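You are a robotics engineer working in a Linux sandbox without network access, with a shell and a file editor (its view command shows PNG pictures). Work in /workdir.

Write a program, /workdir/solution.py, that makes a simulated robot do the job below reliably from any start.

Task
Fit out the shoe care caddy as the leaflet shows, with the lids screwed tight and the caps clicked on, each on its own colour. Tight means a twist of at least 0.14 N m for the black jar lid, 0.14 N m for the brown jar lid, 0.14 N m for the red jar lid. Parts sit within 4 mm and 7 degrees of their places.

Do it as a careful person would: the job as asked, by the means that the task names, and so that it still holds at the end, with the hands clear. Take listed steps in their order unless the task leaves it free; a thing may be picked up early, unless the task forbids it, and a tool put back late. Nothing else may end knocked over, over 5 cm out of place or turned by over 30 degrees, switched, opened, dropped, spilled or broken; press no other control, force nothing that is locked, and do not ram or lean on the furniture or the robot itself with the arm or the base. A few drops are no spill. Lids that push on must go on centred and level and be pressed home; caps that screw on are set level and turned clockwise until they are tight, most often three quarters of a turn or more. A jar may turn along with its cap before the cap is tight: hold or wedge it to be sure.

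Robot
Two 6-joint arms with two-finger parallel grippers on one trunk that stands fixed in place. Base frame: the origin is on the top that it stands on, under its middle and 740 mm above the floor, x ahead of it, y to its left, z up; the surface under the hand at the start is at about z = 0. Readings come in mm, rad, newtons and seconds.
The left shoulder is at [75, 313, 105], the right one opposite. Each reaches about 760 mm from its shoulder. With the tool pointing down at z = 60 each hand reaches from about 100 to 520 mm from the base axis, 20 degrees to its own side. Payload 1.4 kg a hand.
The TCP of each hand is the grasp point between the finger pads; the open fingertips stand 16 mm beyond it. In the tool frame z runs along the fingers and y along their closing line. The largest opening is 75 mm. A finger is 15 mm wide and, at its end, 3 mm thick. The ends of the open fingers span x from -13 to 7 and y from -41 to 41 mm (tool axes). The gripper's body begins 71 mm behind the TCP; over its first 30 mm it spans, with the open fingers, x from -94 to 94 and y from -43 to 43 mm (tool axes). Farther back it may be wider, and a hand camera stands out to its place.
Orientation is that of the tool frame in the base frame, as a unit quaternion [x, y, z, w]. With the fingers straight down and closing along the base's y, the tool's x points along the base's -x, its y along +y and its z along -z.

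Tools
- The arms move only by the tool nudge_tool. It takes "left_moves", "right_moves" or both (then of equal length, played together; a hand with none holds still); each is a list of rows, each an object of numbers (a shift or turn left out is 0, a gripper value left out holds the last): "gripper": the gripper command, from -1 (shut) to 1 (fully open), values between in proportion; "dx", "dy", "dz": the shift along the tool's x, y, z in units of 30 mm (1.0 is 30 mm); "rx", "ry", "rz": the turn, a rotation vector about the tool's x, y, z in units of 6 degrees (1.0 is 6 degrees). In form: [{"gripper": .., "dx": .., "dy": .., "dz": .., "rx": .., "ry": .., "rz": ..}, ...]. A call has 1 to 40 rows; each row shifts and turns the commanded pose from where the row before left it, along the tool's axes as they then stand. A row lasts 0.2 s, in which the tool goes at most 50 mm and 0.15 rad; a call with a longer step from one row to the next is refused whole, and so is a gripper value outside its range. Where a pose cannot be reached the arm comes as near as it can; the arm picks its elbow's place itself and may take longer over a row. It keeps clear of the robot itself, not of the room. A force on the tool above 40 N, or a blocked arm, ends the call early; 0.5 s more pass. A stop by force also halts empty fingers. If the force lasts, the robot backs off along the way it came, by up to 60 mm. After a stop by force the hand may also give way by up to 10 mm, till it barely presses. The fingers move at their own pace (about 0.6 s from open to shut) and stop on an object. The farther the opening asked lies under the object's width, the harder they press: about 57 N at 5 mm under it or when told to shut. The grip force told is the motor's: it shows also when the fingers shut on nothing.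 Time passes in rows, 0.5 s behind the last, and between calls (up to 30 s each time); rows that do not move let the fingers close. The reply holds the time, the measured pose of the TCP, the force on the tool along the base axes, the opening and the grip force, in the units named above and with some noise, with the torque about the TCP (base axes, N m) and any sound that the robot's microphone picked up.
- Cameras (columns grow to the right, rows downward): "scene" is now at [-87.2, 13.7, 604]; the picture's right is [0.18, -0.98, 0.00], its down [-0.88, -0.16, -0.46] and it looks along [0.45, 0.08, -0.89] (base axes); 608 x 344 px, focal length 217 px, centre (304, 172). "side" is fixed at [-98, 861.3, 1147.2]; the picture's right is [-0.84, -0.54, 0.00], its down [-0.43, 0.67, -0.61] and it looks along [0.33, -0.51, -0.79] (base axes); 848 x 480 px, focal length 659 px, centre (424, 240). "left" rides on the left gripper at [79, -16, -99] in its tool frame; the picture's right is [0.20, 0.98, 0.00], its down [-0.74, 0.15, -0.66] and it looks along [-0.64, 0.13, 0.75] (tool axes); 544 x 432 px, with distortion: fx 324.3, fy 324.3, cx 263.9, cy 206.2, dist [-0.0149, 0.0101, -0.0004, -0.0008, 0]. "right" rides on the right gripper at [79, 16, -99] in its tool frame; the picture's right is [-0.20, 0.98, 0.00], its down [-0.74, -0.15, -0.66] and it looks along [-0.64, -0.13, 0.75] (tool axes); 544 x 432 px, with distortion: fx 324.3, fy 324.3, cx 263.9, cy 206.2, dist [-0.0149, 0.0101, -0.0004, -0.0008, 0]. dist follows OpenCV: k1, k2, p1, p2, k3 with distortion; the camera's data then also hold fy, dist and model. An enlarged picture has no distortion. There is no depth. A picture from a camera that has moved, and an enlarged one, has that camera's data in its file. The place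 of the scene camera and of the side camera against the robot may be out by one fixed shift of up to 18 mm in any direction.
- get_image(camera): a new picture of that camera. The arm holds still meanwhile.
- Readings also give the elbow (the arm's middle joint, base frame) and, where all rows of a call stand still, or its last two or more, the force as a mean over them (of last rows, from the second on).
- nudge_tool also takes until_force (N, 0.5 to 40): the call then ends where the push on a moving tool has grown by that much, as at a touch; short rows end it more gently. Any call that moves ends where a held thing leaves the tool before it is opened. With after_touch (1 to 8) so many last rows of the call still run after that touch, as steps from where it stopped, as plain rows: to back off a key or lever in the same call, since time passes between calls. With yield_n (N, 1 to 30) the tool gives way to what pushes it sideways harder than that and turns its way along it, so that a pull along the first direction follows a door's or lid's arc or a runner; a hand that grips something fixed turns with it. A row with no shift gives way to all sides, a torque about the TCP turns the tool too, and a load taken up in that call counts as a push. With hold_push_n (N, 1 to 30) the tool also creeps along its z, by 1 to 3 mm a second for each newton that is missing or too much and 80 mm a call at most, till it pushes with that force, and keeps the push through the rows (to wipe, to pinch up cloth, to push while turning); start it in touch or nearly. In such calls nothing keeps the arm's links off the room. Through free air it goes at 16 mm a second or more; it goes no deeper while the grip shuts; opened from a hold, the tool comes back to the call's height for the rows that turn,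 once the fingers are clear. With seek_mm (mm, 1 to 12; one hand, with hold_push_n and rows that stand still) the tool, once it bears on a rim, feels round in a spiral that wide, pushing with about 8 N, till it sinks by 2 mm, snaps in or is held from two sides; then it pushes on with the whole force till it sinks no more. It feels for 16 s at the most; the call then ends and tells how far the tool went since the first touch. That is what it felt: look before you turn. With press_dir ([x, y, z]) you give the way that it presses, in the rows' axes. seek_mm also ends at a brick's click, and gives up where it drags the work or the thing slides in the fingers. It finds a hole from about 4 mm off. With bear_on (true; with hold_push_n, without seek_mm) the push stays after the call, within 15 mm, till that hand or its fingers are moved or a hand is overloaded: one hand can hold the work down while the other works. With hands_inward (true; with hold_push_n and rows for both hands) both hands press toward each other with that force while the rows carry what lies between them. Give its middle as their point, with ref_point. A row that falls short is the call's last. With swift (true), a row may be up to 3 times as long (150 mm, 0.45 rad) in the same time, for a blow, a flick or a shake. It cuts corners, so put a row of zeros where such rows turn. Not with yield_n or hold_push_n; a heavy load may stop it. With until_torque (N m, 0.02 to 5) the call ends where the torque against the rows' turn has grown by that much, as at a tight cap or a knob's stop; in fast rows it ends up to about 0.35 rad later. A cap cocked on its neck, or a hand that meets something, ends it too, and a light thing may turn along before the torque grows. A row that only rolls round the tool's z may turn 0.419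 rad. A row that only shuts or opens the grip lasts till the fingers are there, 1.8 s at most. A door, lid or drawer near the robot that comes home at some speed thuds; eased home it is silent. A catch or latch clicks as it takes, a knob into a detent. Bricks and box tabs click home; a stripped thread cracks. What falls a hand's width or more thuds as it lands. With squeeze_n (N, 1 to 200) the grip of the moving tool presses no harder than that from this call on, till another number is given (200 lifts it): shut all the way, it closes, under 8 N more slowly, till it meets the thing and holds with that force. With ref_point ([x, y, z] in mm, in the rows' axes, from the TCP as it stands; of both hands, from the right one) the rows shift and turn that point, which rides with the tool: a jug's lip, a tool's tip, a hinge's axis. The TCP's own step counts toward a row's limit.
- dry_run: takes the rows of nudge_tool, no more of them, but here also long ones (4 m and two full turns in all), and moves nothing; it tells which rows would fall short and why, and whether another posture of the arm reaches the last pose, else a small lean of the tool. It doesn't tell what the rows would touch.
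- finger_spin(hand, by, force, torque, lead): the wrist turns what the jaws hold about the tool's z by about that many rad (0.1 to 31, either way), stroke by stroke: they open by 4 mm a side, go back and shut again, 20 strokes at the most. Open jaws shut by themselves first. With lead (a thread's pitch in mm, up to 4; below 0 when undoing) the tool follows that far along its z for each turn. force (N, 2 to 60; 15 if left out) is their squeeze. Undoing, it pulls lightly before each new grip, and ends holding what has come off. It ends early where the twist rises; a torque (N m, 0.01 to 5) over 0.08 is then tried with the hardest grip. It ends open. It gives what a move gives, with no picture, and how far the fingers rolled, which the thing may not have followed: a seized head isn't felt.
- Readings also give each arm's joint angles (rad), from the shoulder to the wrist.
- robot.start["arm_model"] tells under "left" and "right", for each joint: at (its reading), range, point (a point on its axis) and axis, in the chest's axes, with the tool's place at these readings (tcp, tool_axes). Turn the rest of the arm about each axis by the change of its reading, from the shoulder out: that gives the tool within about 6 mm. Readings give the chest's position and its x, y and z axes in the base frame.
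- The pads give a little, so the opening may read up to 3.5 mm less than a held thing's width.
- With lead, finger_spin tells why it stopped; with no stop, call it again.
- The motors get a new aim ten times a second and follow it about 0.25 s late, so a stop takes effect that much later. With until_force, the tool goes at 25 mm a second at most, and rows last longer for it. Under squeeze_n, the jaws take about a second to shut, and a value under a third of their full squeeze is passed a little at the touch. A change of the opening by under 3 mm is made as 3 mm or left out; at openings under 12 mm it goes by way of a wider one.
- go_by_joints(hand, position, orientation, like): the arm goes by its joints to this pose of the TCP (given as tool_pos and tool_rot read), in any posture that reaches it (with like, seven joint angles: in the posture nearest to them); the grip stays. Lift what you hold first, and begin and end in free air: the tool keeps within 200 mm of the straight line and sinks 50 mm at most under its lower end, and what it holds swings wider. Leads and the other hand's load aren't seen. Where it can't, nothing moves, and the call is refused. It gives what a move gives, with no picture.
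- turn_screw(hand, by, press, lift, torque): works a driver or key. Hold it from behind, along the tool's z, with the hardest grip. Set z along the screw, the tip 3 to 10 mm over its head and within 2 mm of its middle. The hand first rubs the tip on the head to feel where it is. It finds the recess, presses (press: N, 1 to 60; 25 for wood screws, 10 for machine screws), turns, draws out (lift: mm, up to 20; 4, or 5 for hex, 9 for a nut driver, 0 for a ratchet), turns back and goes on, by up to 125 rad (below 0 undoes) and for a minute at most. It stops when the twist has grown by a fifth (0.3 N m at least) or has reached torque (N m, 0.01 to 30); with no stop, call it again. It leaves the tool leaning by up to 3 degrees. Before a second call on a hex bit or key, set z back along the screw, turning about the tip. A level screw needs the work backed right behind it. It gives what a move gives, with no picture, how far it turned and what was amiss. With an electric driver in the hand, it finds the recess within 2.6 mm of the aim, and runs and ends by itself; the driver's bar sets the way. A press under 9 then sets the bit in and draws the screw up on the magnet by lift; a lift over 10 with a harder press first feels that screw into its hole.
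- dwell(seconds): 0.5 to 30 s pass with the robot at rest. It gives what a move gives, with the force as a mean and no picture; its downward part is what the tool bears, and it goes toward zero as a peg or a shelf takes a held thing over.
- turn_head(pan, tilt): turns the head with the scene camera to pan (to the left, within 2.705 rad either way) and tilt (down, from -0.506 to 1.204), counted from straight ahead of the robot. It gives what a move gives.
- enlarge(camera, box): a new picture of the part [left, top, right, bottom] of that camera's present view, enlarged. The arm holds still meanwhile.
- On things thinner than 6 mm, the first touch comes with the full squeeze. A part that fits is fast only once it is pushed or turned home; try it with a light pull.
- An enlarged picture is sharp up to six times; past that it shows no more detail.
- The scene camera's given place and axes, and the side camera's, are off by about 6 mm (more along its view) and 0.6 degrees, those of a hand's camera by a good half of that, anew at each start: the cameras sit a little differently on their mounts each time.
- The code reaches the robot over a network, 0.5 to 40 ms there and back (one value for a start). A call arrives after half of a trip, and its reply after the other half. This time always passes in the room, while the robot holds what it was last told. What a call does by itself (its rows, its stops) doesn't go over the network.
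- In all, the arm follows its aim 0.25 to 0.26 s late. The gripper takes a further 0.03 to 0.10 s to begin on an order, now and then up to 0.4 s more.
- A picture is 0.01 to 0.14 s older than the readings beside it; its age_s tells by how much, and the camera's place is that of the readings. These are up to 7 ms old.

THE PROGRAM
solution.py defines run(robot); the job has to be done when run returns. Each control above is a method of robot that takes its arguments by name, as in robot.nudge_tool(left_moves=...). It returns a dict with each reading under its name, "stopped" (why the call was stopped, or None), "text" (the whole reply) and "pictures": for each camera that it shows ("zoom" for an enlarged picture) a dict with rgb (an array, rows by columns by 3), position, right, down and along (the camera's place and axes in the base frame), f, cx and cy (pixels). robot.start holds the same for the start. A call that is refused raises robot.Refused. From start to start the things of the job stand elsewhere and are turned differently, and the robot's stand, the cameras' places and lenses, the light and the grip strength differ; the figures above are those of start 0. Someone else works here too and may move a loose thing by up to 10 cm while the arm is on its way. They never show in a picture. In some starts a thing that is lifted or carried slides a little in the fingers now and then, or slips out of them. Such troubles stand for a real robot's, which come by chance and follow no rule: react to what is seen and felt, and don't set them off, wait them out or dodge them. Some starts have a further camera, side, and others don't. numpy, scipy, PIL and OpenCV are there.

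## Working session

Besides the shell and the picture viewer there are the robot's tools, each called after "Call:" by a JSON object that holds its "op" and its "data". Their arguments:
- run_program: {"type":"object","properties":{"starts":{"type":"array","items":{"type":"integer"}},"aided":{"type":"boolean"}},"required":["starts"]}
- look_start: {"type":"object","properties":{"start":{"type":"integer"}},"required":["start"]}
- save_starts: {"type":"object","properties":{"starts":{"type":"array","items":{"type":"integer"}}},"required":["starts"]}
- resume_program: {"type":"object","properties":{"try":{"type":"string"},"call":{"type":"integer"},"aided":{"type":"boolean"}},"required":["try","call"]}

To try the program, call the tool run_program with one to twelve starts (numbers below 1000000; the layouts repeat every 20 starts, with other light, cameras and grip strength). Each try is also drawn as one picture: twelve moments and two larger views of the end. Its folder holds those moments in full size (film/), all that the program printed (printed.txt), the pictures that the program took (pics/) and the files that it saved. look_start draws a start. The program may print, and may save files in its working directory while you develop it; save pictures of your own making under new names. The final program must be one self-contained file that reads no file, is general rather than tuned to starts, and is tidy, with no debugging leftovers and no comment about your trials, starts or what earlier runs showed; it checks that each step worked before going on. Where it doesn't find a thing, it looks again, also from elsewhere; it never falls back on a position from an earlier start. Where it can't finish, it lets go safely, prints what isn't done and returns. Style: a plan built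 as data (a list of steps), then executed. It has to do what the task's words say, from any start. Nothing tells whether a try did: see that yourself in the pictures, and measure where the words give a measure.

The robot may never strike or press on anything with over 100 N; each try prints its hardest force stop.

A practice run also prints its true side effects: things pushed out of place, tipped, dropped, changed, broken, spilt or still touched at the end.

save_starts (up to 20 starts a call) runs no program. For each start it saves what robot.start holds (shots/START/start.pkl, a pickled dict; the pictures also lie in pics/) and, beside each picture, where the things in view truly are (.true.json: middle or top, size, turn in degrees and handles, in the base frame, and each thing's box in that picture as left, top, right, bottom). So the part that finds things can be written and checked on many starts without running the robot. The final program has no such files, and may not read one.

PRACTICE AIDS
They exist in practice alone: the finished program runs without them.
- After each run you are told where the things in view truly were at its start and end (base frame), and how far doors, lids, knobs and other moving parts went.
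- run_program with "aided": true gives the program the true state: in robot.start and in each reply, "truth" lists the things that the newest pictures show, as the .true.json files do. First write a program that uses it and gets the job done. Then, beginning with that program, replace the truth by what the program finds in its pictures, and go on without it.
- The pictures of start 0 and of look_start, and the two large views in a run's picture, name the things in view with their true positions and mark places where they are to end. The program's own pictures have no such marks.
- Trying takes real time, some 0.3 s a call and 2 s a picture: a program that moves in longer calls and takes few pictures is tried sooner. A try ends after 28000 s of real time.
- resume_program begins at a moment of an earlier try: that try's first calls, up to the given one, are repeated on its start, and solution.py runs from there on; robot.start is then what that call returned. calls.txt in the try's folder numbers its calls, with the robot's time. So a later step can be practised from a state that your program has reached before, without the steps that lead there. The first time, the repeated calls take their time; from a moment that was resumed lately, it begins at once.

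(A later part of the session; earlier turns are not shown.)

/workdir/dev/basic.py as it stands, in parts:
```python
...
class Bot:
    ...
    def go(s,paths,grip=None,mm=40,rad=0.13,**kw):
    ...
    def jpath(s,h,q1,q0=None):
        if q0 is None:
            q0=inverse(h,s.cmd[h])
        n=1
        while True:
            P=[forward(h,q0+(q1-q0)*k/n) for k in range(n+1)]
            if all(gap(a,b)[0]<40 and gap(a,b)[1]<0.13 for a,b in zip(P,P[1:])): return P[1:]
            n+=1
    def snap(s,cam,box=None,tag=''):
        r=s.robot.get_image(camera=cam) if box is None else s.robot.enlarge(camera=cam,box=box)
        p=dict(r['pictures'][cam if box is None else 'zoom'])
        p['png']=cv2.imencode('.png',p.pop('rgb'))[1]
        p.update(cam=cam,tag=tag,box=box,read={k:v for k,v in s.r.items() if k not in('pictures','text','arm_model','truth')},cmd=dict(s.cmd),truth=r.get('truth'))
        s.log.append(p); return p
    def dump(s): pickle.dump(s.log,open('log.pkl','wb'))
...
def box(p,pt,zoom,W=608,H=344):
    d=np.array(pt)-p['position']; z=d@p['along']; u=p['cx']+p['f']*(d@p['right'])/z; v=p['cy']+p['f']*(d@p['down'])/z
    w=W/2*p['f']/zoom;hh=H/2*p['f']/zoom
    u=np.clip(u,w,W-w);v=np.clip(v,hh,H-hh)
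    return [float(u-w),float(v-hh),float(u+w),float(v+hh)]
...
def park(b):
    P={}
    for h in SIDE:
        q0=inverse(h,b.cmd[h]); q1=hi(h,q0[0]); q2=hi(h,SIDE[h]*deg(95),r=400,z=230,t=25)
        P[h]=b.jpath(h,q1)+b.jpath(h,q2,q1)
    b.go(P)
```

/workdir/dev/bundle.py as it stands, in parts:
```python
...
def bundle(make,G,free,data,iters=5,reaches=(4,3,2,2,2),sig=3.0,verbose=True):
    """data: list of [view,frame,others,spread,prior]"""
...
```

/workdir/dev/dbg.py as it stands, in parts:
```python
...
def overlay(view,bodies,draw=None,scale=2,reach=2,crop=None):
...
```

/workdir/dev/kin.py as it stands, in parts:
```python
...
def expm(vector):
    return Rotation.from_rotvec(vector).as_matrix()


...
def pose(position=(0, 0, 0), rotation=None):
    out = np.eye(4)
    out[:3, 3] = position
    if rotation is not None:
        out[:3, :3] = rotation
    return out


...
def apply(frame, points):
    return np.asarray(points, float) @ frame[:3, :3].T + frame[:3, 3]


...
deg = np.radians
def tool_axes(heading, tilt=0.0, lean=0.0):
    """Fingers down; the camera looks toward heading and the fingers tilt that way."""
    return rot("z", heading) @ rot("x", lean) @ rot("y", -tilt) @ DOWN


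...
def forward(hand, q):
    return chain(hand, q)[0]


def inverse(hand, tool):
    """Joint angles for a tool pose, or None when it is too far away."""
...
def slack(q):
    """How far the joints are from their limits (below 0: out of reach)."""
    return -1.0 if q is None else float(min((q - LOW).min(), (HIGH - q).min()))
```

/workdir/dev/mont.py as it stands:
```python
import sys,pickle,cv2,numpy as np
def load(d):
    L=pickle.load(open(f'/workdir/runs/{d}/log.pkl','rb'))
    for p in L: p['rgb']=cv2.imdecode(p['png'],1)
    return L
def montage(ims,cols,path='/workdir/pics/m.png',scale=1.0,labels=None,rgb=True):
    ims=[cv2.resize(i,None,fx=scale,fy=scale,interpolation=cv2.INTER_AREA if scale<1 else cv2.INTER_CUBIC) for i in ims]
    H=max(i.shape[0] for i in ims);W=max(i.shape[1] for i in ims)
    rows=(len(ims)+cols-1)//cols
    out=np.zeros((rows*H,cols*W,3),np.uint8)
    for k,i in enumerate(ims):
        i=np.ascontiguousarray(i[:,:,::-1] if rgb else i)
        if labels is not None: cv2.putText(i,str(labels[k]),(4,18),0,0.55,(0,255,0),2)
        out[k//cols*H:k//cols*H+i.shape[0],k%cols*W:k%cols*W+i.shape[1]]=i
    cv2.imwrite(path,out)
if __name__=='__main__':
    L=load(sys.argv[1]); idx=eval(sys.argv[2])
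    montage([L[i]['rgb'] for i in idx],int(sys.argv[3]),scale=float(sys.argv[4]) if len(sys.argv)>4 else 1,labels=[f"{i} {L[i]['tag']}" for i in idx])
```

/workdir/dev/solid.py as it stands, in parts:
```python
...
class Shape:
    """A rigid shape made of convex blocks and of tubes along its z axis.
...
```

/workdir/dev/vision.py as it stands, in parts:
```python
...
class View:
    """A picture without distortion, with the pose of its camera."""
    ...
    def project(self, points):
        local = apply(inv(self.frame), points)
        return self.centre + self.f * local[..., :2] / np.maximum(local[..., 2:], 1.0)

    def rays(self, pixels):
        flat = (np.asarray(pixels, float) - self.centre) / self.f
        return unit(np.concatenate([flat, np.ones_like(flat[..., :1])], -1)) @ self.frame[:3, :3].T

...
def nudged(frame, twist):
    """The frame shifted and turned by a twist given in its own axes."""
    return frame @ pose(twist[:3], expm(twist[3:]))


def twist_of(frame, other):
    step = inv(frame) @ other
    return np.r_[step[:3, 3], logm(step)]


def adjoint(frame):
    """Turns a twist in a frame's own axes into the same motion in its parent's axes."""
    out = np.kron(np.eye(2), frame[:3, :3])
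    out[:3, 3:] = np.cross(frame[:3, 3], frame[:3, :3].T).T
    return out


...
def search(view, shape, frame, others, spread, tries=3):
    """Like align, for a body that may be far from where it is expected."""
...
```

```bash
cd /workdir/dev; python - <<'E'
from mont import *
L=load('007_start8')
g=lambda i:(255*(i/255.)**0.6).astype(np.uint8)
montage([g(L[i]['rgb']) for i in (0,1,3,5,7,9)],3,labels=[L[i]['tag'] for i in (0,1,3,5,7,9)])
from basic import *
rec=pickle.load(open('/workdir/runs/007_start8/rec.pkl','rb'))
for k,(t,C,T,F,M) in enumerate(rec):
    qc=inverse('right',C);q=inverse('right',T)
    if k==0: qc0=qc;C0=C
    print(k,C[:3,3]-C0[:3,3],T[:3,3]-C[:3,3],np.degrees(qc-qc0),np.degrees(q-qc),np.array(F))
E
```

```text
0 [0. 0. 0.] [-2.   1.2 -0.5] [0. 0. 0. 0. 0. 0.] [ 0.4  -0.02  0.1   0.16 -0.21 -0.6 ] [-0.6  1.  -0.8]
1 [0.5 0.  0. ] [-1.8  0.5 -0.5] [-0.05  0.09 -0.1   0.    0.02  0.05] [ 0.33 -0.04  0.11  0.2  -0.3  -0.52] [-0.7 -1.8 -0.6]
2 [1. 0. 0.] [-2.3  0.5 -0.5] [-0.1   0.18 -0.19  0.01  0.04  0.1 ] [ 0.38 -0.13  0.21  0.19 -0.31 -0.57] [-0.4  0.  -0.3]
3 [1.5 0.  0. ] [-1.4  1.7  0.6] [-0.15  0.27 -0.29  0.01  0.05  0.14] [ 0.43  0.09 -0.25  0.29 -0.26 -0.62] [-0.6 -0.6 -0.2]
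4 [2. 0. 0.] [-1.8  1.7  0.6] [-0.21  0.36 -0.39  0.02  0.07  0.19] [ 0.48  0.02 -0.18  0.29 -0.28 -0.66] [-1.1  0.4 -1.1]
5 [2.5 0.  0. ] [-2.3  1.7  0.6] [-0.26  0.46 -0.49  0.02  0.09  0.24] [ 0.53 -0.07 -0.08  0.28 -0.29 -0.71] [ 0.1 -0.4 -0.3]
6 [3.5 0.  0. ] [-1.2  0.9 -0.3] [-0.36  0.64 -0.68  0.04  0.12  0.34] [ 0.33  0.13 -0.11  0.25 -0.3  -0.52] [-0.4 -1.  -0.9]
7 [4.5 0.  0. ] [-1.8  1.  -0.3] [-0.46  0.82 -0.88  0.05  0.16  0.43] [ 0.4   0.03 -0.01  0.25 -0.32 -0.59] [-0.2  0.  -0.6]
8 [4. 0. 0.] [-1.3  1.  -0.3] [-0.41  0.73 -0.78  0.04  0.14  0.38] [ 0.35  0.12 -0.1   0.25 -0.31 -0.54] [-1.2 -0.5 -1.3]
9 [3.5 0.  0. ] [-0.9  1.1 -0.2] [-0.36  0.64 -0.68  0.04  0.12  0.34] [ 0.33  0.21 -0.22  0.28 -0.3  -0.51] [ 0.  -0.2  1. ]
10 [2.5 0.  0. ] [-1.2  1.1 -0.5] [-0.26  0.46 -0.49  0.02  0.09  0.24] [ 0.36  0.15 -0.08  0.21 -0.31 -0.54] [0.7 0.1 0.5]
11 [1.5 0.  0. ] [-0.9  0.7 -0.9] [-0.15  0.27 -0.29  0.01  0.05  0.14] [ 0.27  0.14  0.01  0.12 -0.26 -0.35] [0.4 0.3 0.9]
12 [0.5 0.  0. ] [-0.3  1.2 -0.2] [-0.05  0.09 -0.1   0.    0.02  0.05] [ 0.23  0.3  -0.32  0.25 -0.14 -0.33] [-0.1  1.1  0.8]
13 [-0.5  0.   0. ] [-0.5  0.9 -0.8] [ 0.05 -0.09  0.1  -0.   -0.02 -0.05] [ 0.27  0.25 -0.12  0.15 -0.24 -0.24] [0.8 1.3 0.3]
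14 [-1.5  0.   0. ] [-0.3  0.8  0.1] [ 0.16 -0.27  0.29 -0.01 -0.05 -0.15] [ 0.17  0.27 -0.35  0.32 -0.1  -0.17] [0.9 0.4 0.3]
15 [-2.5  0.   0. ] [-0.7  1.5 -0.2] [ 0.26 -0.45  0.48 -0.02 -0.09 -0.24] [ 0.33  0.26 -0.27  0.23 -0.13 -0.18] [ 1.  -0.3 -0.6]
16 [-3.5  0.   0. ] [-1.3  0.9 -0.5] [ 0.36 -0.63  0.67 -0.03 -0.12 -0.34] [ 0.28  0.17 -0.12  0.28 -0.07 -0.14] [-0.4  0.5  0.8]
17 [-0.5  0.   0. ] [-2.1  1.1 -0.3] [ 0.05 -0.09  0.1  -0.   -0.02 -0.05] [ 0.39  0.07 -0.06  0.34 -0.13 -0.38] [-1.3 -1.1  0. ]
18 [-0.5  0.5  0. ] [-2.1  0.6 -0.3] [ 0.13 -0.03  0.03  0.   -0.04 -0.12] [ 0.31  0.01  0.01  0.34 -0.11 -0.31] [-0.2  0.  -0.4]
19 [-0.5  1.   0. ] [-2.1  0.1 -0.3] [ 0.21  0.03 -0.04  0.01 -0.07 -0.19] [ 0.23 -0.06  0.07  0.33 -0.08 -0.23] [-1.2 -0.5 -0.4]
20 [-0.5  1.5  0. ] [-1.3  0.9  0.2] [ 0.28  0.09 -0.1   0.01 -0.1  -0.27] [ 0.26 -0.05 -0.01  0.13 -0.05 -0.23] [0.1 0.4 0.5]
21 [-0.5  2.   0. ] [-1.3  0.4  0.3] [ 0.36  0.16 -0.17  0.02 -0.12 -0.34] [ 0.18 -0.11  0.03  0.15 -0.02 -0.16] [-0.4  0.3 -0.3]
22 [-0.5  2.5  0. ] [-0.9  1.1  0.1] [ 0.43  0.22 -0.23  0.02 -0.15 -0.41] [ 0.31  0.09 -0.14  0.17 -0.16 -0.15] [-0.3 -1.  -0.3]
23 [-0.5  3.   0. ] [-1.1  0.7  0.2] [ 0.51  0.28 -0.3   0.03 -0.17 -0.48] [ 0.27  0.01 -0.07  0.18 -0.14 -0.11] [ 0.1 -0.4 -1. ]
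24 [-0.5  4.   0. ] [-1.6  0.6 -0.1] [ 0.66  0.41 -0.44  0.04 -0.23 -0.62] [ 0.31 -0.11  0.12  0.11 -0.15 -0.15] [-0.8  0.1 -1.3]
25 [-0.5  5.   0. ] [-1.5  1.2 -0.1] [ 0.81  0.53 -0.57  0.06 -0.28 -0.77] [ 0.39 -0.01  0.01  0.12 -0.16 -0.12] [-0.8  0.1  0.4]
26 [-0.5  4.5  0. ] [-1.3  1.4 -0.1] [ 0.74  0.47 -0.5   0.05 -0.25 -0.69] [ 0.34  0.01 -0.    0.07 -0.06 -0.19] [ 0.5 -0.1  0.9]
27 [-0.5  4.   0. ] [-1.3  1.8 -0.1] [ 0.66  0.41 -0.44  0.04 -0.23 -0.62] [ 0.4   0.06 -0.06  0.08 -0.08 -0.25] [ 0.7 -0.5 -0.6]
28 [-0.5  3.   0. ] [-0.8  1.9  0.1] [ 0.51  0.28 -0.3   0.03 -0.17 -0.48] [ 0.35  0.17 -0.21  0.13 -0.08 -0.32] [0.3 1.1 0.5]
29 [-0.5  2.   0. ] [-0.4  1.6 -0.2] [ 0.36  0.16 -0.17  0.02 -0.12 -0.34] [ 0.3   0.34 -0.35  0.25 -0.16 -0.4 ] [1.6 0.3 0. ]
30 [-0.5  1.   0. ] [-1.1  1.5 -0.7] [ 0.21  0.03 -0.04  0.01 -0.07 -0.19] [ 0.42  0.22 -0.11  0.17 -0.31 -0.49] [0.1 0.1 0. ]
31 [-0.5  0.   0. ] [-1.2  1.3 -0.8] [ 0.05 -0.09  0.1  -0.   -0.02 -0.05] [ 0.39  0.16 -0.03  0.14 -0.32 -0.58] [1.1 1.8 1.1]
32 [-0.5 -1.   0. ] [-0.9  1.1 -0.8] [-0.1  -0.21  0.23 -0.02  0.04  0.1 ] [ 0.39  0.23 -0.1   0.19 -0.42 -0.56] [1.3 1.5 1. ]
33 [-0.5 -2.   0. ] [-0.6  1.1 -0.3] [-0.26 -0.34  0.36 -0.03  0.09  0.24] [ 0.32  0.16 -0.13  0.13 -0.33 -0.5 ] [0.5 0.1 0.3]
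34 [-0.5 -3.   0. ] [-1.4  0.8 -0.4] [-0.41 -0.46  0.49 -0.04  0.14  0.39] [ 0.36 -0.03  0.09  0.09 -0.34 -0.54] [ 0.  -0.3 -0.2]
35 [-0.5  0.   0. ] [-1.4 -0.1 -0.4] [ 0.05 -0.09  0.1  -0.   -0.02 -0.05] [ 0.23 -0.12  0.2   0.1  -0.26 -0.2 ] [-0.5 -1.2  0.4]
36 [-0.5  0.   0.5] [-1.4 -0.1 -0.8] [ 0.05 -0.07 -0.04  0.11 -0.02 -0.05] [ 0.23 -0.14  0.31  0.   -0.26 -0.2 ] [-1.   0.2  0.5]
37 [-0.5  0.   1. ] [-1.3  0.2 -0.6] [ 0.05 -0.05 -0.17  0.23 -0.02 -0.05] [ 0.27 -0.1   0.22  0.03 -0.27 -0.2 ] [ 0.3 -1.2 -1.1]
38 [-0.5  0.   1.5] [-0.8  0.3 -0.2] [ 0.05 -0.03 -0.31  0.34 -0.02 -0.05] [ 0.25 -0.08  0.12 -0.   -0.3  -0.18] [-0.9 -0.8 -0.4]
39 [-0.5  0.   2. ] [-0.8  0.3 -0.7] [ 0.05 -0.01 -0.45  0.46 -0.02 -0.05] [ 0.25 -0.1   0.26 -0.12 -0.3  -0.18] [-0.4 -0.3  0. ]
40 [-0.5  0.   2.5] [-0.5  0.2  0.1] [ 0.05  0.01 -0.58  0.58 -0.02 -0.05] [ 0.2  -0.01 -0.02  0.09 -0.31 -0.27] [-0.2 -0.3 -1.3]
41 [-0.5  0.   3. ] [-0.2  1.2  0.7] [ 0.05  0.03 -0.72  0.69 -0.02 -0.05] [ 0.28  0.04 -0.18  0.04 -0.26 -0.33] [-0.7 -0.9 -0.9]
42 [-0.5  0.   4. ] [-0.3  1.  -0.2] [ 0.05  0.07 -0.99  0.93 -0.02 -0.05] [ 0.26 -0.04  0.11 -0.17 -0.25 -0.31] [-0.1 -0.7 -1. ]
43 [-0.5  0.   5. ] [-0.5  0.5  0.1] [ 0.05  0.11 -1.27  1.16 -0.02 -0.05] [ 0.23  0.13 -0.19  0.23 -0.26 -0.2 ] [ 0.  -1.4 -1. ]
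44 [-0.5  0.   4.5] [-0.4  0.6  0.6] [ 0.05  0.09 -1.13  1.05 -0.02 -0.05] [ 0.23  0.18 -0.36  0.35 -0.26 -0.2 ] [-0.5  0.4 -0.6]
45 [-0.5  0.   4. ] [-0.5  0.3  0.2] [ 0.05  0.07 -0.99  0.93 -0.02 -0.05] [ 0.2   0.11 -0.19  0.25 -0.25 -0.17] [-0.1  0.   0. ]
46 [-0.5  0.   3. ] [-0.7  0.7  0.7] [ 0.05  0.03 -0.72  0.69 -0.02 -0.05] [ 0.28  0.15 -0.34  0.37 -0.28 -0.24] [-0.6 -0.3  1.2]
47 [-0.5  0.   2. ] [-0.8  0.3  1. ] [ 0.05 -0.01 -0.45  0.46 -0.02 -0.05] [ 0.21  0.19 -0.48  0.56 -0.22 -0.18] [0.1 0.  0.4]
48 [-0.5  0.   1. ] [-0.8  0.3  0.4] [ 0.05 -0.05 -0.17  0.23 -0.02 -0.05] [ 0.21  0.17 -0.31  0.42 -0.22 -0.18] [0.9 1.3 0.6]
49 [-0.5  0.   0. ] [-1.3  0.1 -0.2] [ 0.05 -0.09  0.1  -0.   -0.02 -0.05] [ 0.23  0.03 -0.03  0.28 -0.22 -0.2 ] [ 0.2  0.8 -0.1]
50 [-0.5  0.  -1. ] [-1.   0.5  0.7] [ 0.05 -0.13  0.37 -0.24 -0.02 -0.05] [ 0.26  0.16 -0.38  0.49 -0.23 -0.23] [-1.   0.6  0.2]
51 [-0.5  0.  -2. ] [-1.4  0.2  0.2] [ 0.05 -0.16  0.63 -0.47 -0.02 -0.05] [ 0.26  0.04 -0.13  0.37 -0.23 -0.23] [1.  0.6 0.7]
52 [-0.5  0.  -3. ] [-1.2  0.5  0.2] [ 0.05 -0.2   0.9  -0.7  -0.02 -0.05] [ 0.28  0.11 -0.2   0.37 -0.24 -0.25] [-0.3  0.8  0.2]
53 [-0.5  0.   0. ] [-1.1  0.3 -0.6] [ 0.05 -0.09  0.1  -0.   -0.02 -0.05] [ 0.26 -0.03  0.14  0.06 -0.27 -0.23] [-0.8  0.5 -1.9]
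54 [ 0.73 -0.51 -5.16] [-1.53  0.81  0.06] [-0.11 -0.97  2.37 -2.3  -0.2  -0.5 ] [ 0.3  -0.11  0.09  0.1  -0.11 -0.17] [0.6 0.3 1.6]
55 [-14.45   0.7    1.72] [-0.35  1.1  -0.02] [ 0.48 -3.6   3.54 -1.15  1.93 -0.51] [ 0.31  0.1  -0.1   0.03 -0.28 -0.27] [0.8 1.1 0.8]
56 [12.56  5.52 15.73] [-1.26  0.88 -0.43] [-0.98  2.75 -6.46  2.71  1.55  1.47] [ 0.22 -0.08  0.17 -0.02 -0.03 -0.3 ] [-0.6 -0.3  0.1]
57 [-7.65  5.5  -0.16] [-1.45  1.6  -0.64] [ 2.91 -1.51  1.81 -1.08 -3.46 -3.29] [ 0.46 -0.01  0.15 -0.06 -0.22 -0.28] [1.4 1.2 1.6]
58 [-8.52 -3.76  3.12] [-0.78  1.36 -0.42] [-0.6  -2.72  2.27 -0.43  1.74  0.19] [ 0.34 -0.14  0.26 -0.27 -0.29 -0.73] [-0.3  0.9  0.3]
59 [6.53 2.13 3.96] [-1.33  1.07  0.04] [ 0.05  2.02 -3.16  1.57 -0.92 -0.67] [ 0.24 -0.32  0.38 -0.27  0.09  0.03] [-1.8 -0.8 -1.2]
60 [ 6.13  2.63 -4.1 ] [-1.13  1.07  0.3 ] [ 0.89 -0.55  1.9  -3.23 -3.07 -3.34] [ 0.3  -0.02 -0.06  0.13 -0.09 -0.1 ] [0.2 0.7 1.1]
61 [-11.76   0.72  -5.67] [-1.14  1.08  0.37] [ 0.43  0.01  0.96  1.48  0.64 -3.82] [ 0.38 -0.21  0.15 -0.1  -0.25 -0.27] [-0.8 -0.5 -1.6]
62 [-16.64   2.83  -7.62] [-0.86 -0.13 -0.78] [ 0.92 -3.08  4.99 -2.07  1.76 -1.99] [ 0.17 -0.05  0.21 -0.   -0.24 -0.19] [0.1 0.1 0.1]
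63 [7.33 8.17 0.29] [-1.13  0.83  0.21] [ 1.35  0.53 -0.26 -2.17 -1.8  -0.05] [ 0.16 -0.06  0.    0.1   0.09 -0.15] [-1.8 -0.3 -0.9]
64 [ 11.14  -4.08 -11.88] [-0.34  0.98  0.18] [-2.13  1.69  0.83 -2.    1.59  2.45] [ 0.28 -0.2   0.21 -0.28 -0.36 -0.57] [-1.  -1.2 -0.9]
65 [-14.59   4.06  -9.09] [ 0.39  1.14 -0.21] [-0.07 -2.62  4.92 -2.48  3.81 -1.11] [ 0.34  0.31 -0.3   0.09 -0.35  0.14] [1.1 0.6 1.2]
66 [ -0.25  -5.56 -16.44] [-0.95  1.66  0.44] [-2.28 -2.38  6.49 -5.38  3.    0.52] [ 0.34  0.06 -0.17  0.14 -0.06 -0.25] [ 0.1 -0.3 -0.3]
67 [-8.38 13.95 -1.55] [-0.52  1.35  0.55] [ 2.72 -0.44  0.94 -1.16  0.1  -0.66] [ 0.24 -0.21  0.15 -0.27 -0.04 -0.18] [-1.9 -0.3 -1.7]
68 [ 6.67  9.97 -0.87] [-1.27  0.43  0.27] [ 1.65  1.38 -1.08 -1.29 -2.92 -4.4 ] [ 0.17 -0.41  0.43 -0.27  0.06  0.1 ] [-0.5 -0.3 -1.2]
69 [-5.95 11.4   4.04] [-0.25  0.6  -0.04] [ 1.41  0.78 -1.81  1.36  0.82 -3.1 ] [ 0.11  0.09 -0.1   0.07 -0.02 -0.11] [ 2.4  1.6 -0.1]
70 [-2.38 -6.5   9.64] [-0.32  0.5   0.16] [-2.35 -0.13 -2.17  3.03  3.24  0.52] [ 0.26  0.14 -0.21  0.2  -0.33 -0.15] [-1.   0.4 -1.1]
71 [ 6.94 -5.63 -6.11] [-0.64  0.73  1.01] [-2.88 -0.84  2.55 -3.03  3.15  1.62] [ 0.21 -0.04 -0.19  0.19 -0.16 -0.27] [-1.5 -0.9 -1. ]
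72 [11.23 10.34 10.53] [-1.63  0.96  0.67] [ 0.47  3.69 -6.47  2.67 -0.36 -0.78] [ 0.38 -0.09 -0.06  0.21 -0.2  -0.06] [-0.7 -1.6 -1.9]
73 [  1.38  -5.92 -12.58] [-1.18  0.42  0.38] [-0.73  0.56  2.07 -1.11 -0.9  -1.36] [ 0.14 -0.11  0.02  0.14  0.09  0.08] [ 0.4  1.1 -0.1]
74 [-8.82  2.99 -2.72] [-0.28  0.31  0.92] [ 0.25 -1.66  2.44 -1.14  2.35  1.09] [ 0.19  0.04 -0.27  0.25 -0.3  -0.29] [-1.2 -0.7 -1.5]
75 [6.38 6.36 8.17] [-0.98  1.24 -0.27] [-0.62  0.46 -2.02 -0.34  1.88  0.13] [ 0.33 -0.08  0.16 -0.12 -0.1   0.06] [-1.5 -1.5 -0.5]
76 [-8.16  7.8  -0.88] [-0.14  1.6   0.68] [ 2.56  1.94 -2.26  3.01 -2.35 -4.52] [ 0.18  0.14 -0.3   0.09  0.11 -0.04] [-1.4 -1.9 -2.2]
77 [10.79 17.87  3.92] [-0.89  0.23  0.98] [ 1.79  5.08 -6.65  2.33 -1.27 -2.37] [ 0.14 -0.1  -0.12  0.21 -0.13 -0.3 ] [-1.9 -0.6 -0.9]
78 [-5.65 -6.29 13.42] [0.35 0.89 1.08] [-0.71 -2.57 -0.19  1.35  0.34 -1.16] [ 0.25  0.3  -0.58  0.36 -0.33 -0.2 ] [1.4 1.  0.2]
79 [-5.65 -6.29 13.42] [0.45 0.79 0.98] [-0.71 -2.57 -0.19  1.35  0.34 -1.16] [ 0.28  0.33 -0.59  0.38 -0.47 -0.32] [1.  0.9 0.6]
```

View /workdir/pics/m.png

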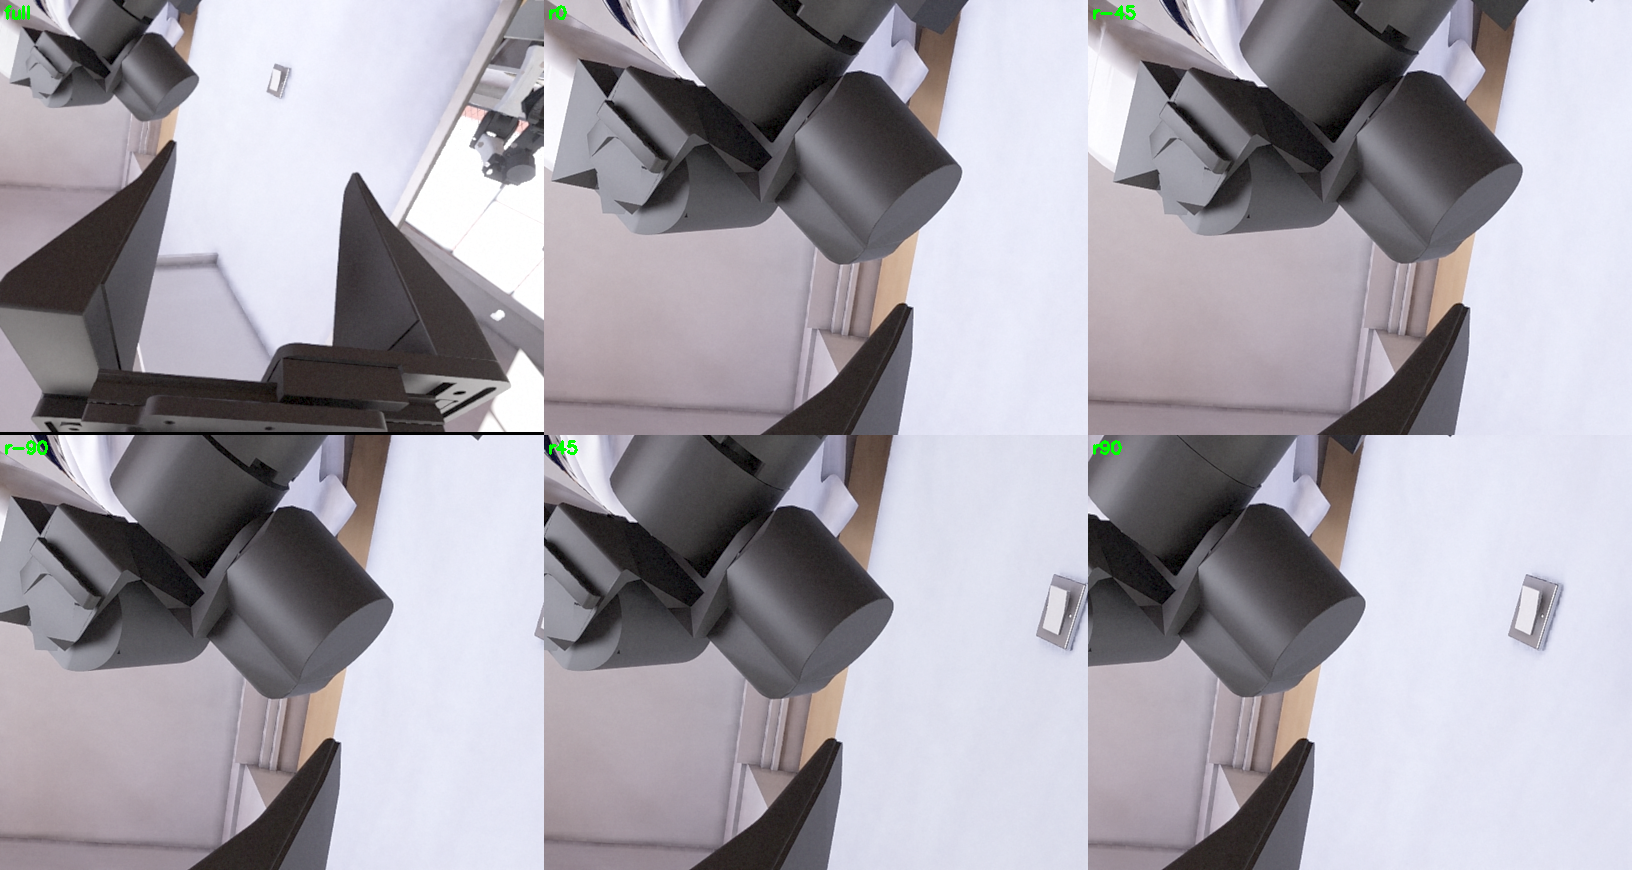

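```bash
cd /workdir; cat > solution.py <<'E'
import sys
sys.path.insert(0,'/workdir/dev')
from basic import *
def run(robot):
    b=Bot(robot)
    park(b)
    b.r=robot.turn_head(pan=0.0,tilt=0.75)
    p=b.snap('scene',tag='wide')
    q=inverse('right',pose([190,30,330],tool_axes(deg(75),deg(88))))
    print(q,slack(q))
    for roll in (0,-45,-90,45,90,115):
        q[5]=deg(roll)
        b.go({'right':b.jpath('right',q)})
        b.snap('scene',box(p,apply(forward('right',q),[-20,0,-50]),750),tag=f'r{roll}')
    b.snap('scene',tag='wide')
    b.dump()
E
```

```text
(no output)
```

Call:
{"op": "run_program", "data": {"starts": [8]}}

```text
start 8: the program ran to its end; ended at 24 s after 16 calls; force stops 0; side effects: none; picture: runs/008_start8/film.png
truly, at the start (base frame, mm): shoe care caddy middle [295.0, 131.0, 25.0], turned 0.0 degrees; slotted divider middle [387.0, 433.0, 29.0], turned -90.0 degrees; slotted divider middle [332.0, 433.0, 29.0], turned -90.0 degrees; handle panel middle [442.0, 433.0, 66.0], turned -90.0 degrees; black dauber middle [265.0, 468.0, 64.0], turned -90.0 degrees; brown dauber middle [265.0, 398.0, 64.0], turned -90.0 degrees; red dauber middle [265.0, 538.0, 64.0], turned -90.0 degrees; shoe horn middle [265.0, 333.0, 64.0], turned -90.0 degrees; black polish jar middle [331.0, -113.0, 31.0], turned -91.0 degrees; brown polish jar middle [335.0, -210.0, 31.0], turned 16.0 degrees; red polish jar middle [325.0, -293.0, 31.0], turned 109.0 degrees; white cleaner bottle middle [433.0, -219.0, 55.0], turned -35.0 degrees; blue gloss bottle middle [412.0, -287.0, 55.0], turned -91.0 degrees; black jar lid middle [246.0, -194.0, 16.0], turned -91.0 degrees; brown jar lid middle [231.0, -292.0, 16.0], turned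 -177.0 degrees; red jar lid middle [248.0, -111.0, 16.0], turned -91.0 degrees
truly, at the end (base frame, mm): shoe care caddy middle [295.0, 131.0, 25.0], turned 0.0 degrees; slotted divider middle [387.0, 433.0, 29.0], turned -90.0 degrees; slotted divider middle [332.0, 433.0, 29.0], turned -90.0 degrees; handle panel middle [442.0, 433.0, 66.0], turned -90.0 degrees; black dauber middle [265.0, 468.0, 64.0], turned -90.0 degrees; brown dauber middle [265.0, 398.0, 64.0], turned -90.0 degrees; red dauber middle [265.0, 538.0, 64.0], turned -90.0 degrees; shoe horn middle [265.0, 333.0, 64.0], turned -90.0 degrees; black polish jar middle [331.0, -113.0, 31.0], turned -91.0 degrees; brown polish jar middle [335.0, -210.0, 31.0], turned 16.0 degrees; red polish jar middle [325.0, -293.0, 31.0], turned 109.0 degrees; white cleaner bottle middle [433.0, -219.0, 55.0], turned -35.0 degrees; blue gloss bottle middle [412.0, -287.0, 55.0], turned -91.0 degrees; black jar lid middle [246.0, -194.0, 16.0], turned -91.0 degrees; brown jar lid middle [231.0, -292.0, 16.0], turned -177.0 degrees; red jar lid middle [248.0, -111.0, 16.0], turned -91.0 degrees
[ 1.1  -0.59  2.17  0.03  0.21  0.01] 0.8303726904252029
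```

```bash
cd /workdir/dev; python - <<'E'
from mont import *
L=load('008_start8')
g=lambda i:(255*(i/255.)**0.6).astype(np.uint8)
montage([g(L[i]['rgb']) for i in range(1,7)],2,labels=[L[i]['tag'] for i in range(1,7)],scale=1.4)
E
```

```text
(no output)
```

View /workdir/pics/m.png

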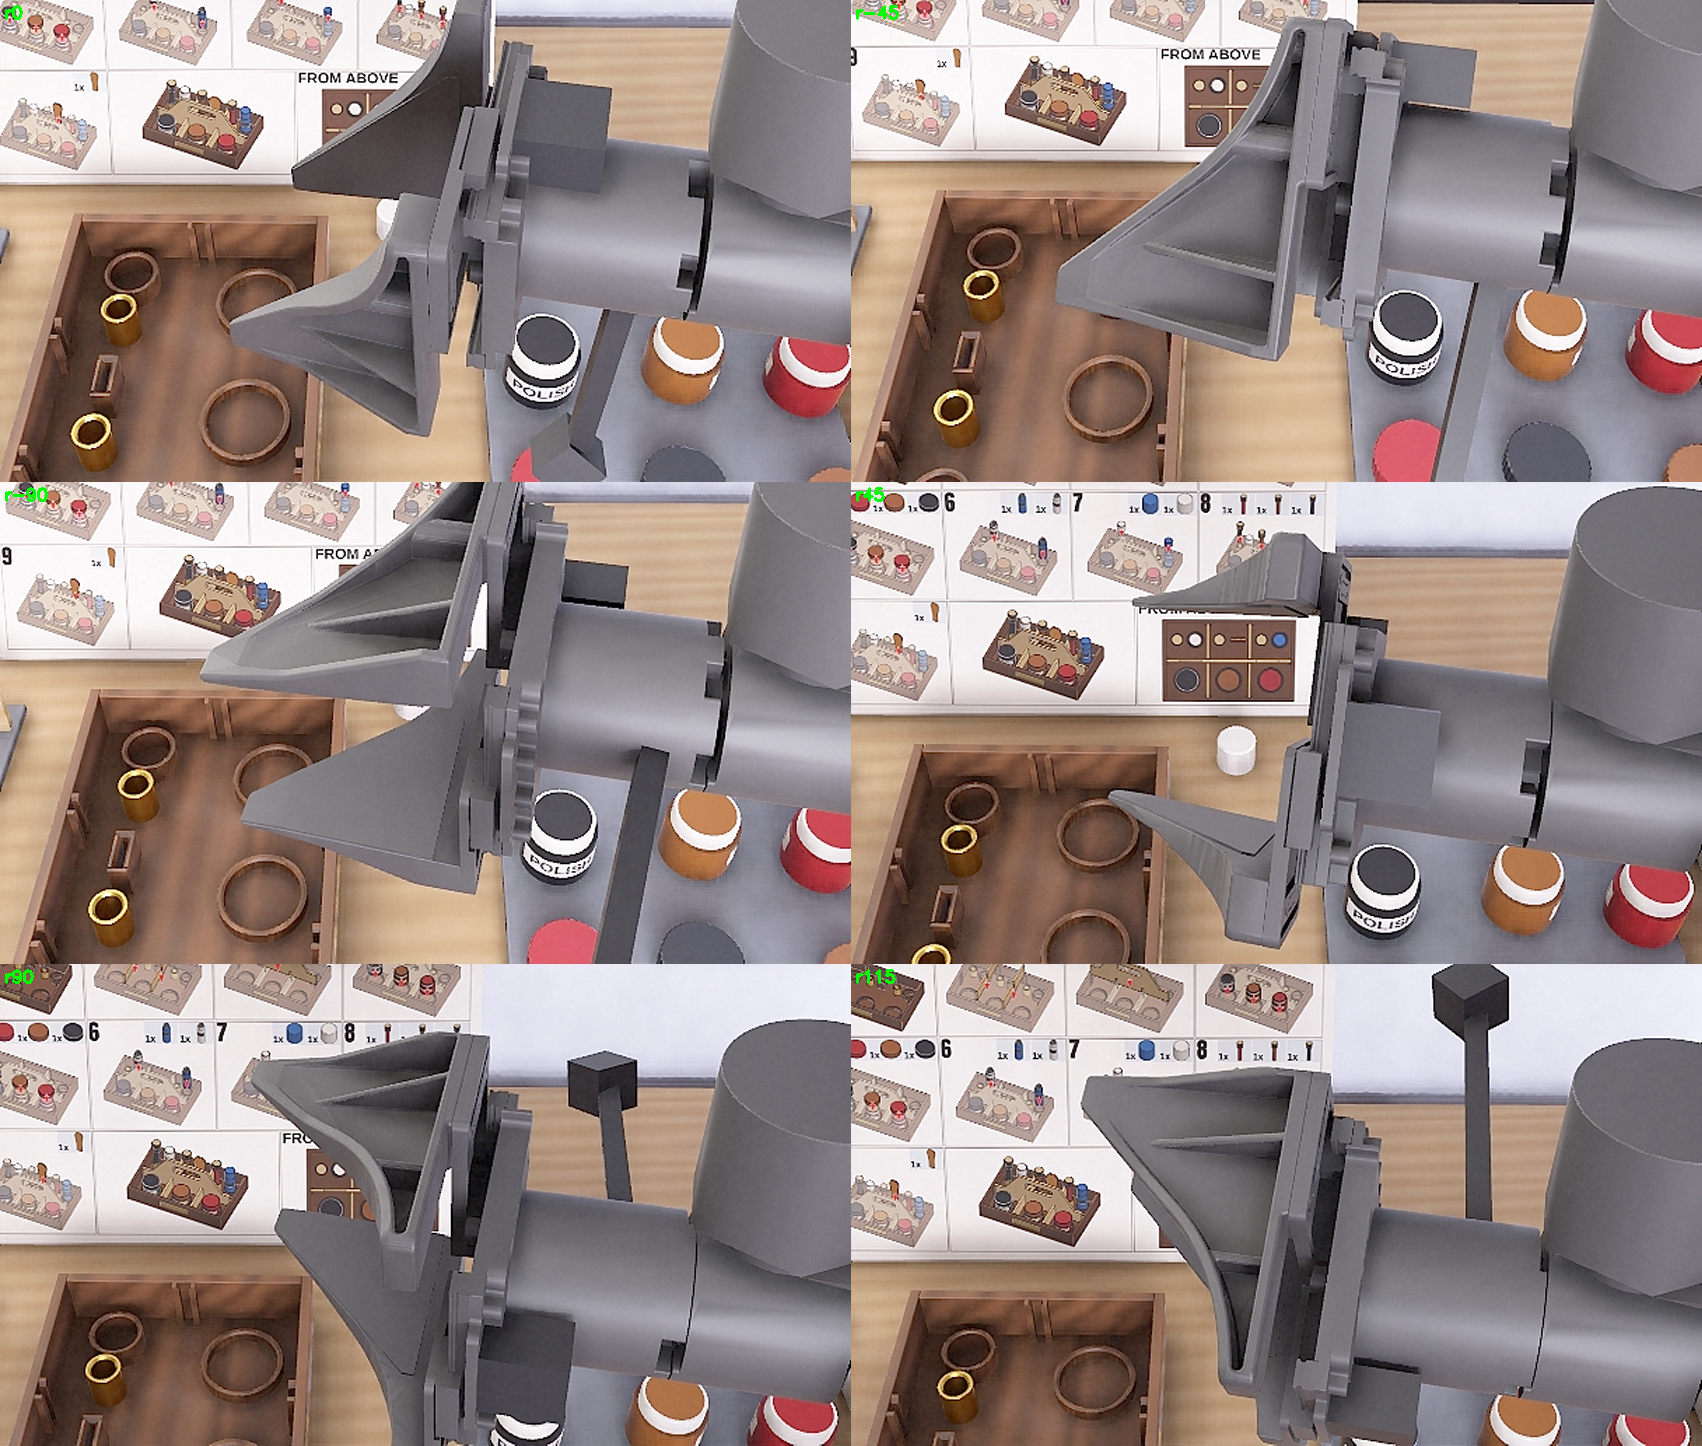

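```bash
cd /workdir/dev; cat > f1.py <<'E'
from dbg import *
from scipy.optimize import least_squares
L=load('008_start8')
def tool(p,h='right'): r=p['read']; return pose(r[h+'_tool_pos'],Rotation.from_quat(r[h+'_tool_rot']).as_matrix())
g=lambda i:(255*(i/255.)**0.6).astype(np.uint8)
ims=[]
for i in (2,3,4,6):
    ims.append(cv2.resize(g(L[i]['rgb'])[0:344,130:430],None,fx=3,fy=3,interpolation=cv2.INTER_CUBIC))
    for x in range(0,900,60): ims[-1][::6,x]=(255,255,0)
    for x in range(0,1032,60): ims[-1][x,::6]=(255,255,0)
montage(ims[:2],2);montage(ims[2:],2,path='/workdir/pics/m1.png')
for i in range(1,7):
    v=View(L[i]);T=tool(L[i]); print(i,apply(inv(T),v.frame[:3,3]),v.project(apply(T,[[-3,37.5,16],[-3,-37.5,16]])).ravel(),v.f)
E
python f1.py
```

```text
1 [-299.58  234.97 -106.38] [152.96 231.   202.81 124.14] 749.9
2 [ -60.88  347.09 -105.2 ] [134.7  192.96 189.88 177.21] 749.9
3 [ 190.91  257.36 -104.58] [138.43 116.16 163.6  225.41] 749.9
4 [-390.92  -14.06 -105.68] [176.27 223.18 198.12  85.52] 750.0
5 [-280.11 -255.27 -104.02] [192.01 183.38 178.51  74.6 ] 749.9
6 [-148.59 -331.54 -105.53] [196.87 154.7  162.16  88.84] 749.9
```

View /workdir/pics/m.png

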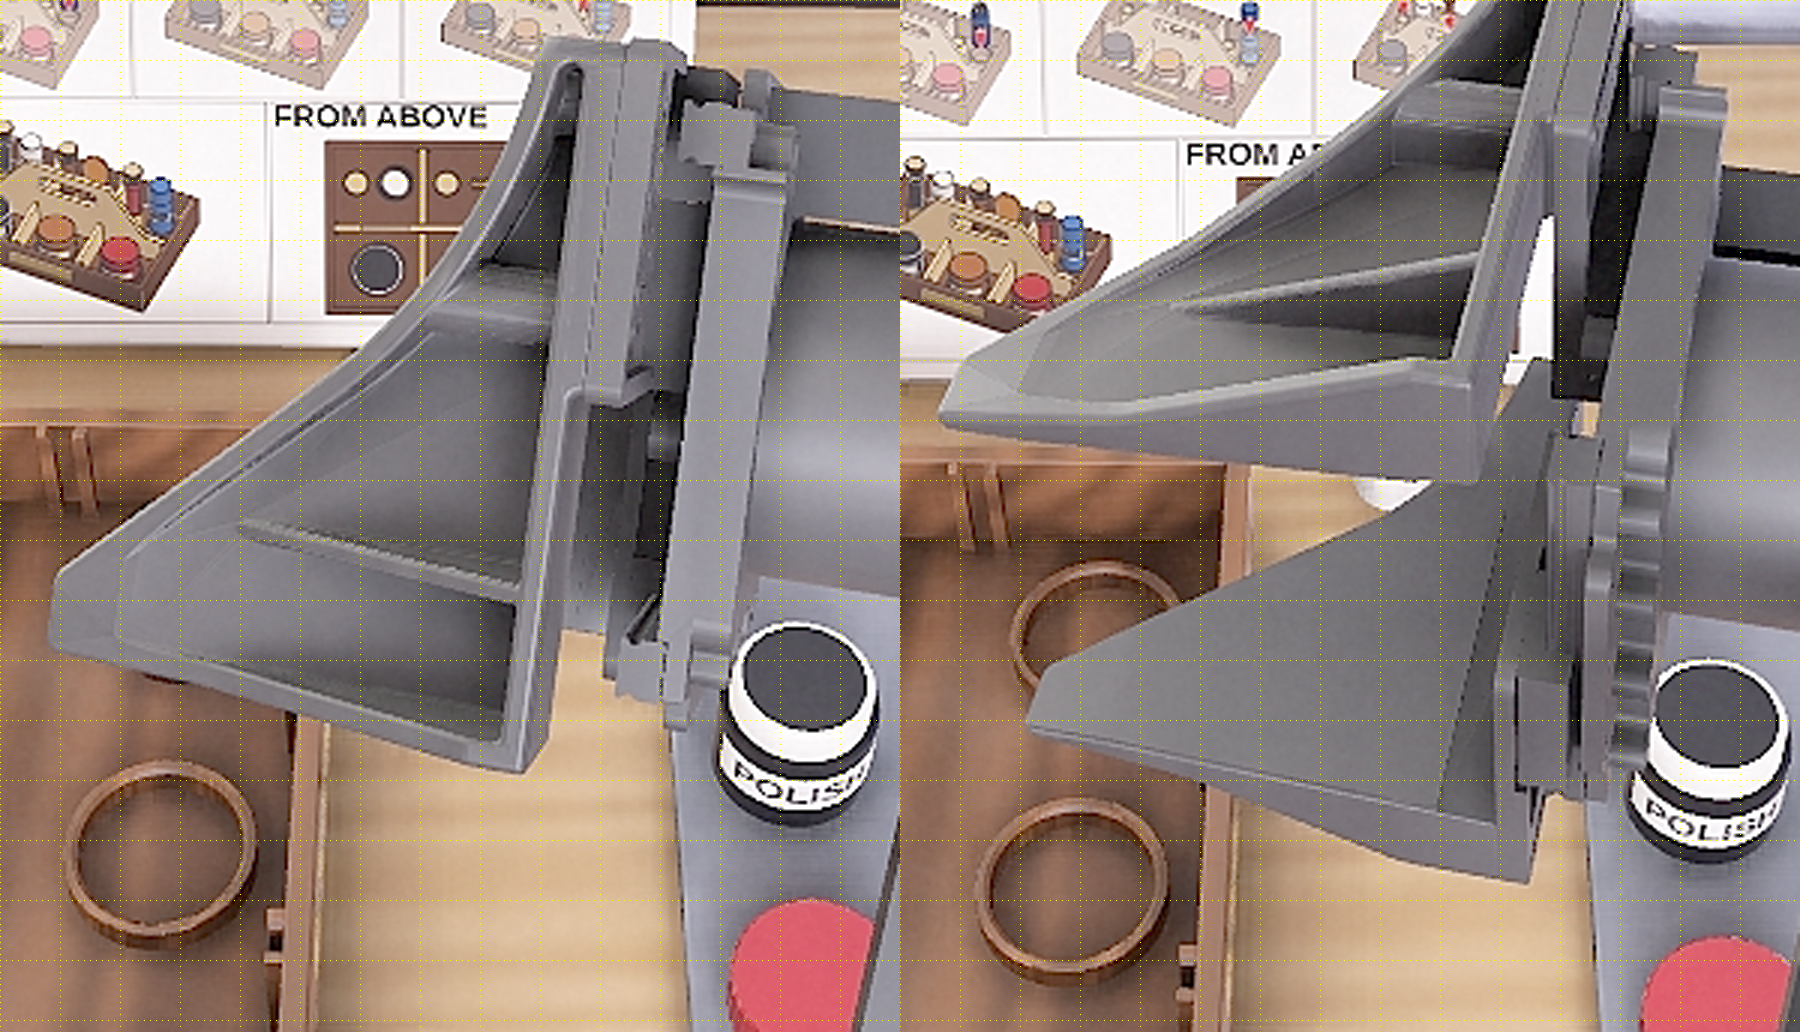

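```bash
cd /workdir/dev; cat > f2.py <<'E'
from f1 import *
c=lambda x,y:np.array([x/3+130-0.33,y/3-0.33])
obs={2:dict(a=c(50,640),b=c(57,575),d=c(523,772)),3:dict(a=c(40,420),b=c(62,360),e=c(575,483),d=c(570,375),A=c(128,720),B=c(143,672),E=c(593,822),D=c(628,882))}
def pts(x):
    xa,xb,xe,ze,t=x[6:11]
    P=dict(a=[xa,37.5,15],b=[xb,37.5,15],e=[xe,37.5,ze],d=[xe,37.5+t,ze])
    P.update({k.upper():[v[0],-v[1],v[2]] for k,v in P.items()}); return P
V={i:View(L[i]) for i in obs}
def res(x):
    P=pts(x);r=[]
    for i,o in obs.items():
        for k,px in o.items(): r+=list(V[i].project(apply(nudged(tool(L[i]),x[:6]),P[k]))-px)
    return np.r_[r,x[:3]/15,x[3:6]/0.05,(x[6]+x[7]+2)*3]
x=least_squares(res,[0]*6+[4,-6,10,-58,22]).x; print(x,res(x))
def back(i,px,y):
    T=nudged(tool(L[i]),x[:6]);e=apply(inv(T),V[i].frame[:3,3]);r=V[i].rays(px)@T[:3,:3]
    return e+r*(y-e[1])/r[1]
for p in [(180,485),(300,400),(400,325),(470,220),(515,120),(545,40)]: print(back(2,c(*p),40),back(2,c(*p),58))
for p in [(300,595),(500,507),(580,430),(640,360)]: print('far',back(3,c(*p),-37.5))
for p in [(620,45),(685,60),(765,75),(610,680),(680,725),(800,215),(740,570)]: print('body',back(2,c(*p),40))
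E
python f2.py | tail -20
```

```text
6 [-148.59 -331.54 -105.53] [196.87 154.7  162.16  88.84] 749.9
[ -0.47  -2.41  -4.82   0.04   0.05  -0.03   3.92  -5.92   6.47 -60.8   21.14] [-2.13 -0.32 -2.06 -1.01 -2.93  0.37 -0.72 -2.32 -0.1   0.24  3.04  2.22  2.5   0.92  2.01  2.91  3.23  1.94  3.34 -4.01 -6.88  0.53 -0.03 -0.16 -0.32  0.77  0.98 -0.53
 -0.  ]
[-21.49  40.    -4.41] [-24.03  58.   -11.07]
[-35.74  40.   -20.93] [-37.43  58.   -26.61]
[-47.93  40.   -34.33] [-48.9   58.   -39.21]
[-63.55  40.   -42.75] [-63.6   58.   -47.14]
[-77.98  40.   -47.63] [-77.16  58.   -51.73]
[-89.38  40.   -50.67] [-87.89  58.   -54.59]
far [-25.71 -37.5   -4.56]
far [-49.05 -37.5  -33.92]
far [-68.21 -37.5  -44.51]
far [-86.31 -37.5  -52.42]
body [-89.56  40.   -61.19]
body [-88.27  40.   -70.32]
body [-87.18  40.   -81.31]
body [ -3.52  40.   -68.94]
body [  1.  40. -79.]
body [-68.89  40.   -87.9 ]
body [-20.76  40.   -84.84]
```

```bash
cd /workdir/dev; cat > f3.py <<'E'
from bundle import *
import os
MOUNT={'right':pose([79.1,16.4,-98.9],expm([-0.51452,-0.63244,1.6899])),'left':pose([79.1,-16.4,-98.9],expm([-0.59897,-0.48817,1.30398]))}
DARK=((25,22,24),(25,22,24))
G=dict(z0=15,a0=-6,b0=4,t0=2.2,z1=2,a1=-17,t1=4,z2=-34,a2=-48,t2=15,z3=-45,a3=-68,t3=21,z4=-61,a4=-90,b4=6.5,w=75,gap=0)
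def fingers(g):
    S=[]
    for k in range(5):
        z=g[f'z{k}']; b=g['b0']+(g['b4']-g['b0'])*(z-g['z0'])/(g['z4']-g['z0'])
        S.append((z,g[f'a{k}'],b,g[f't{min(k,3)}']))
    B=[([(x,s*(g['w']/2+g['gap']+y),z) for z,a,b,t in S[k:k+2] for x in (a,b) for y in (0,t)],DARK) for k in range(4) for s in (-1,1)]
    return Shape(B,step=2.5)
RAIL=Shape([(box(-90,4,-66,66,-88,-58),DARK)],step=1000)
if __name__=='__main__':
    data=[];ims=[]
    sp=np.diag([2.5,2.5,2.5,.005,.005,.005])**2
    for st in range(20):
        f=f'/workdir/shots/{st}/start.pkl'
        if not os.path.exists(f): continue
        s=pickle.load(open(f,'rb'))
        for h in SIDE:
            T=pose([0,0,300],DOWN)
            v=View(s['pictures'][h],T@MOUNT[h]); Ad=adjoint(MOUNT[h])
            F,_,sh,n=search(v,fingers(G),T,[(RAIL,T)],Ad@sp@Ad.T)
            data.append([v,F,[(RAIL,F)],Ad@sp@Ad.T,T,h,st])
    G=bundle(fingers,G,'z0 a0 b0 t0 z1 a1 t1 z2 a2 t2 z3 t3 b4 gap'.split(),data,iters=5,reaches=(6,4,3,2,2))
    S=fingers(G)
    tw={h:[] for h in SIDE}
    for d in data:
        tw[d[5]].append(twist_of(MOUNT[d[5]],inv(d[1])@d[0].frame)*[1,1,1,57,57,57])
    for h in SIDE: print(h,np.mean(tw[h],0),np.std(tw[h],0))
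    montage([overlay(d[0],[(S,d[1]),(RAIL,d[1])],draw=[0],scale=1.6,crop=[0,110,544,432]) for d in data[:6]],2)
    pickle.dump(G,open('f3.pkl','wb'))
E
python f3.py
```

```text
0 share 0.528 step 6.49
1 share 0.623 step 6.23
2 share 0.694 step 5.59
3 share 0.701 step 3.44
4 share 0.737 step 2.34
z0=17.80(±1.4), a0=-7.02(±1.0), b0=4.87(±0.9), t0=2.77, z1=-8.00(±1.3), a1=-27.00(±1.3), t1=6.45, z2=-26.09(±1.1), a2=-39.11(±1.3), t2=12.18(±0.3), z3=-48.73(±0.8), t3=20.55(±0.4), b4=8.45(±0.9), gap=0.91(±0.5)
left [ 0.06 -0.28  0.02  0.15 -0.14 -0.17] [1.91 2.14 3.15 0.2  0.13 0.21]
right [0.39 0.27 0.13 0.18 0.19 0.21] [2.35 2.15 4.8  0.16 0.1  0.16]
```

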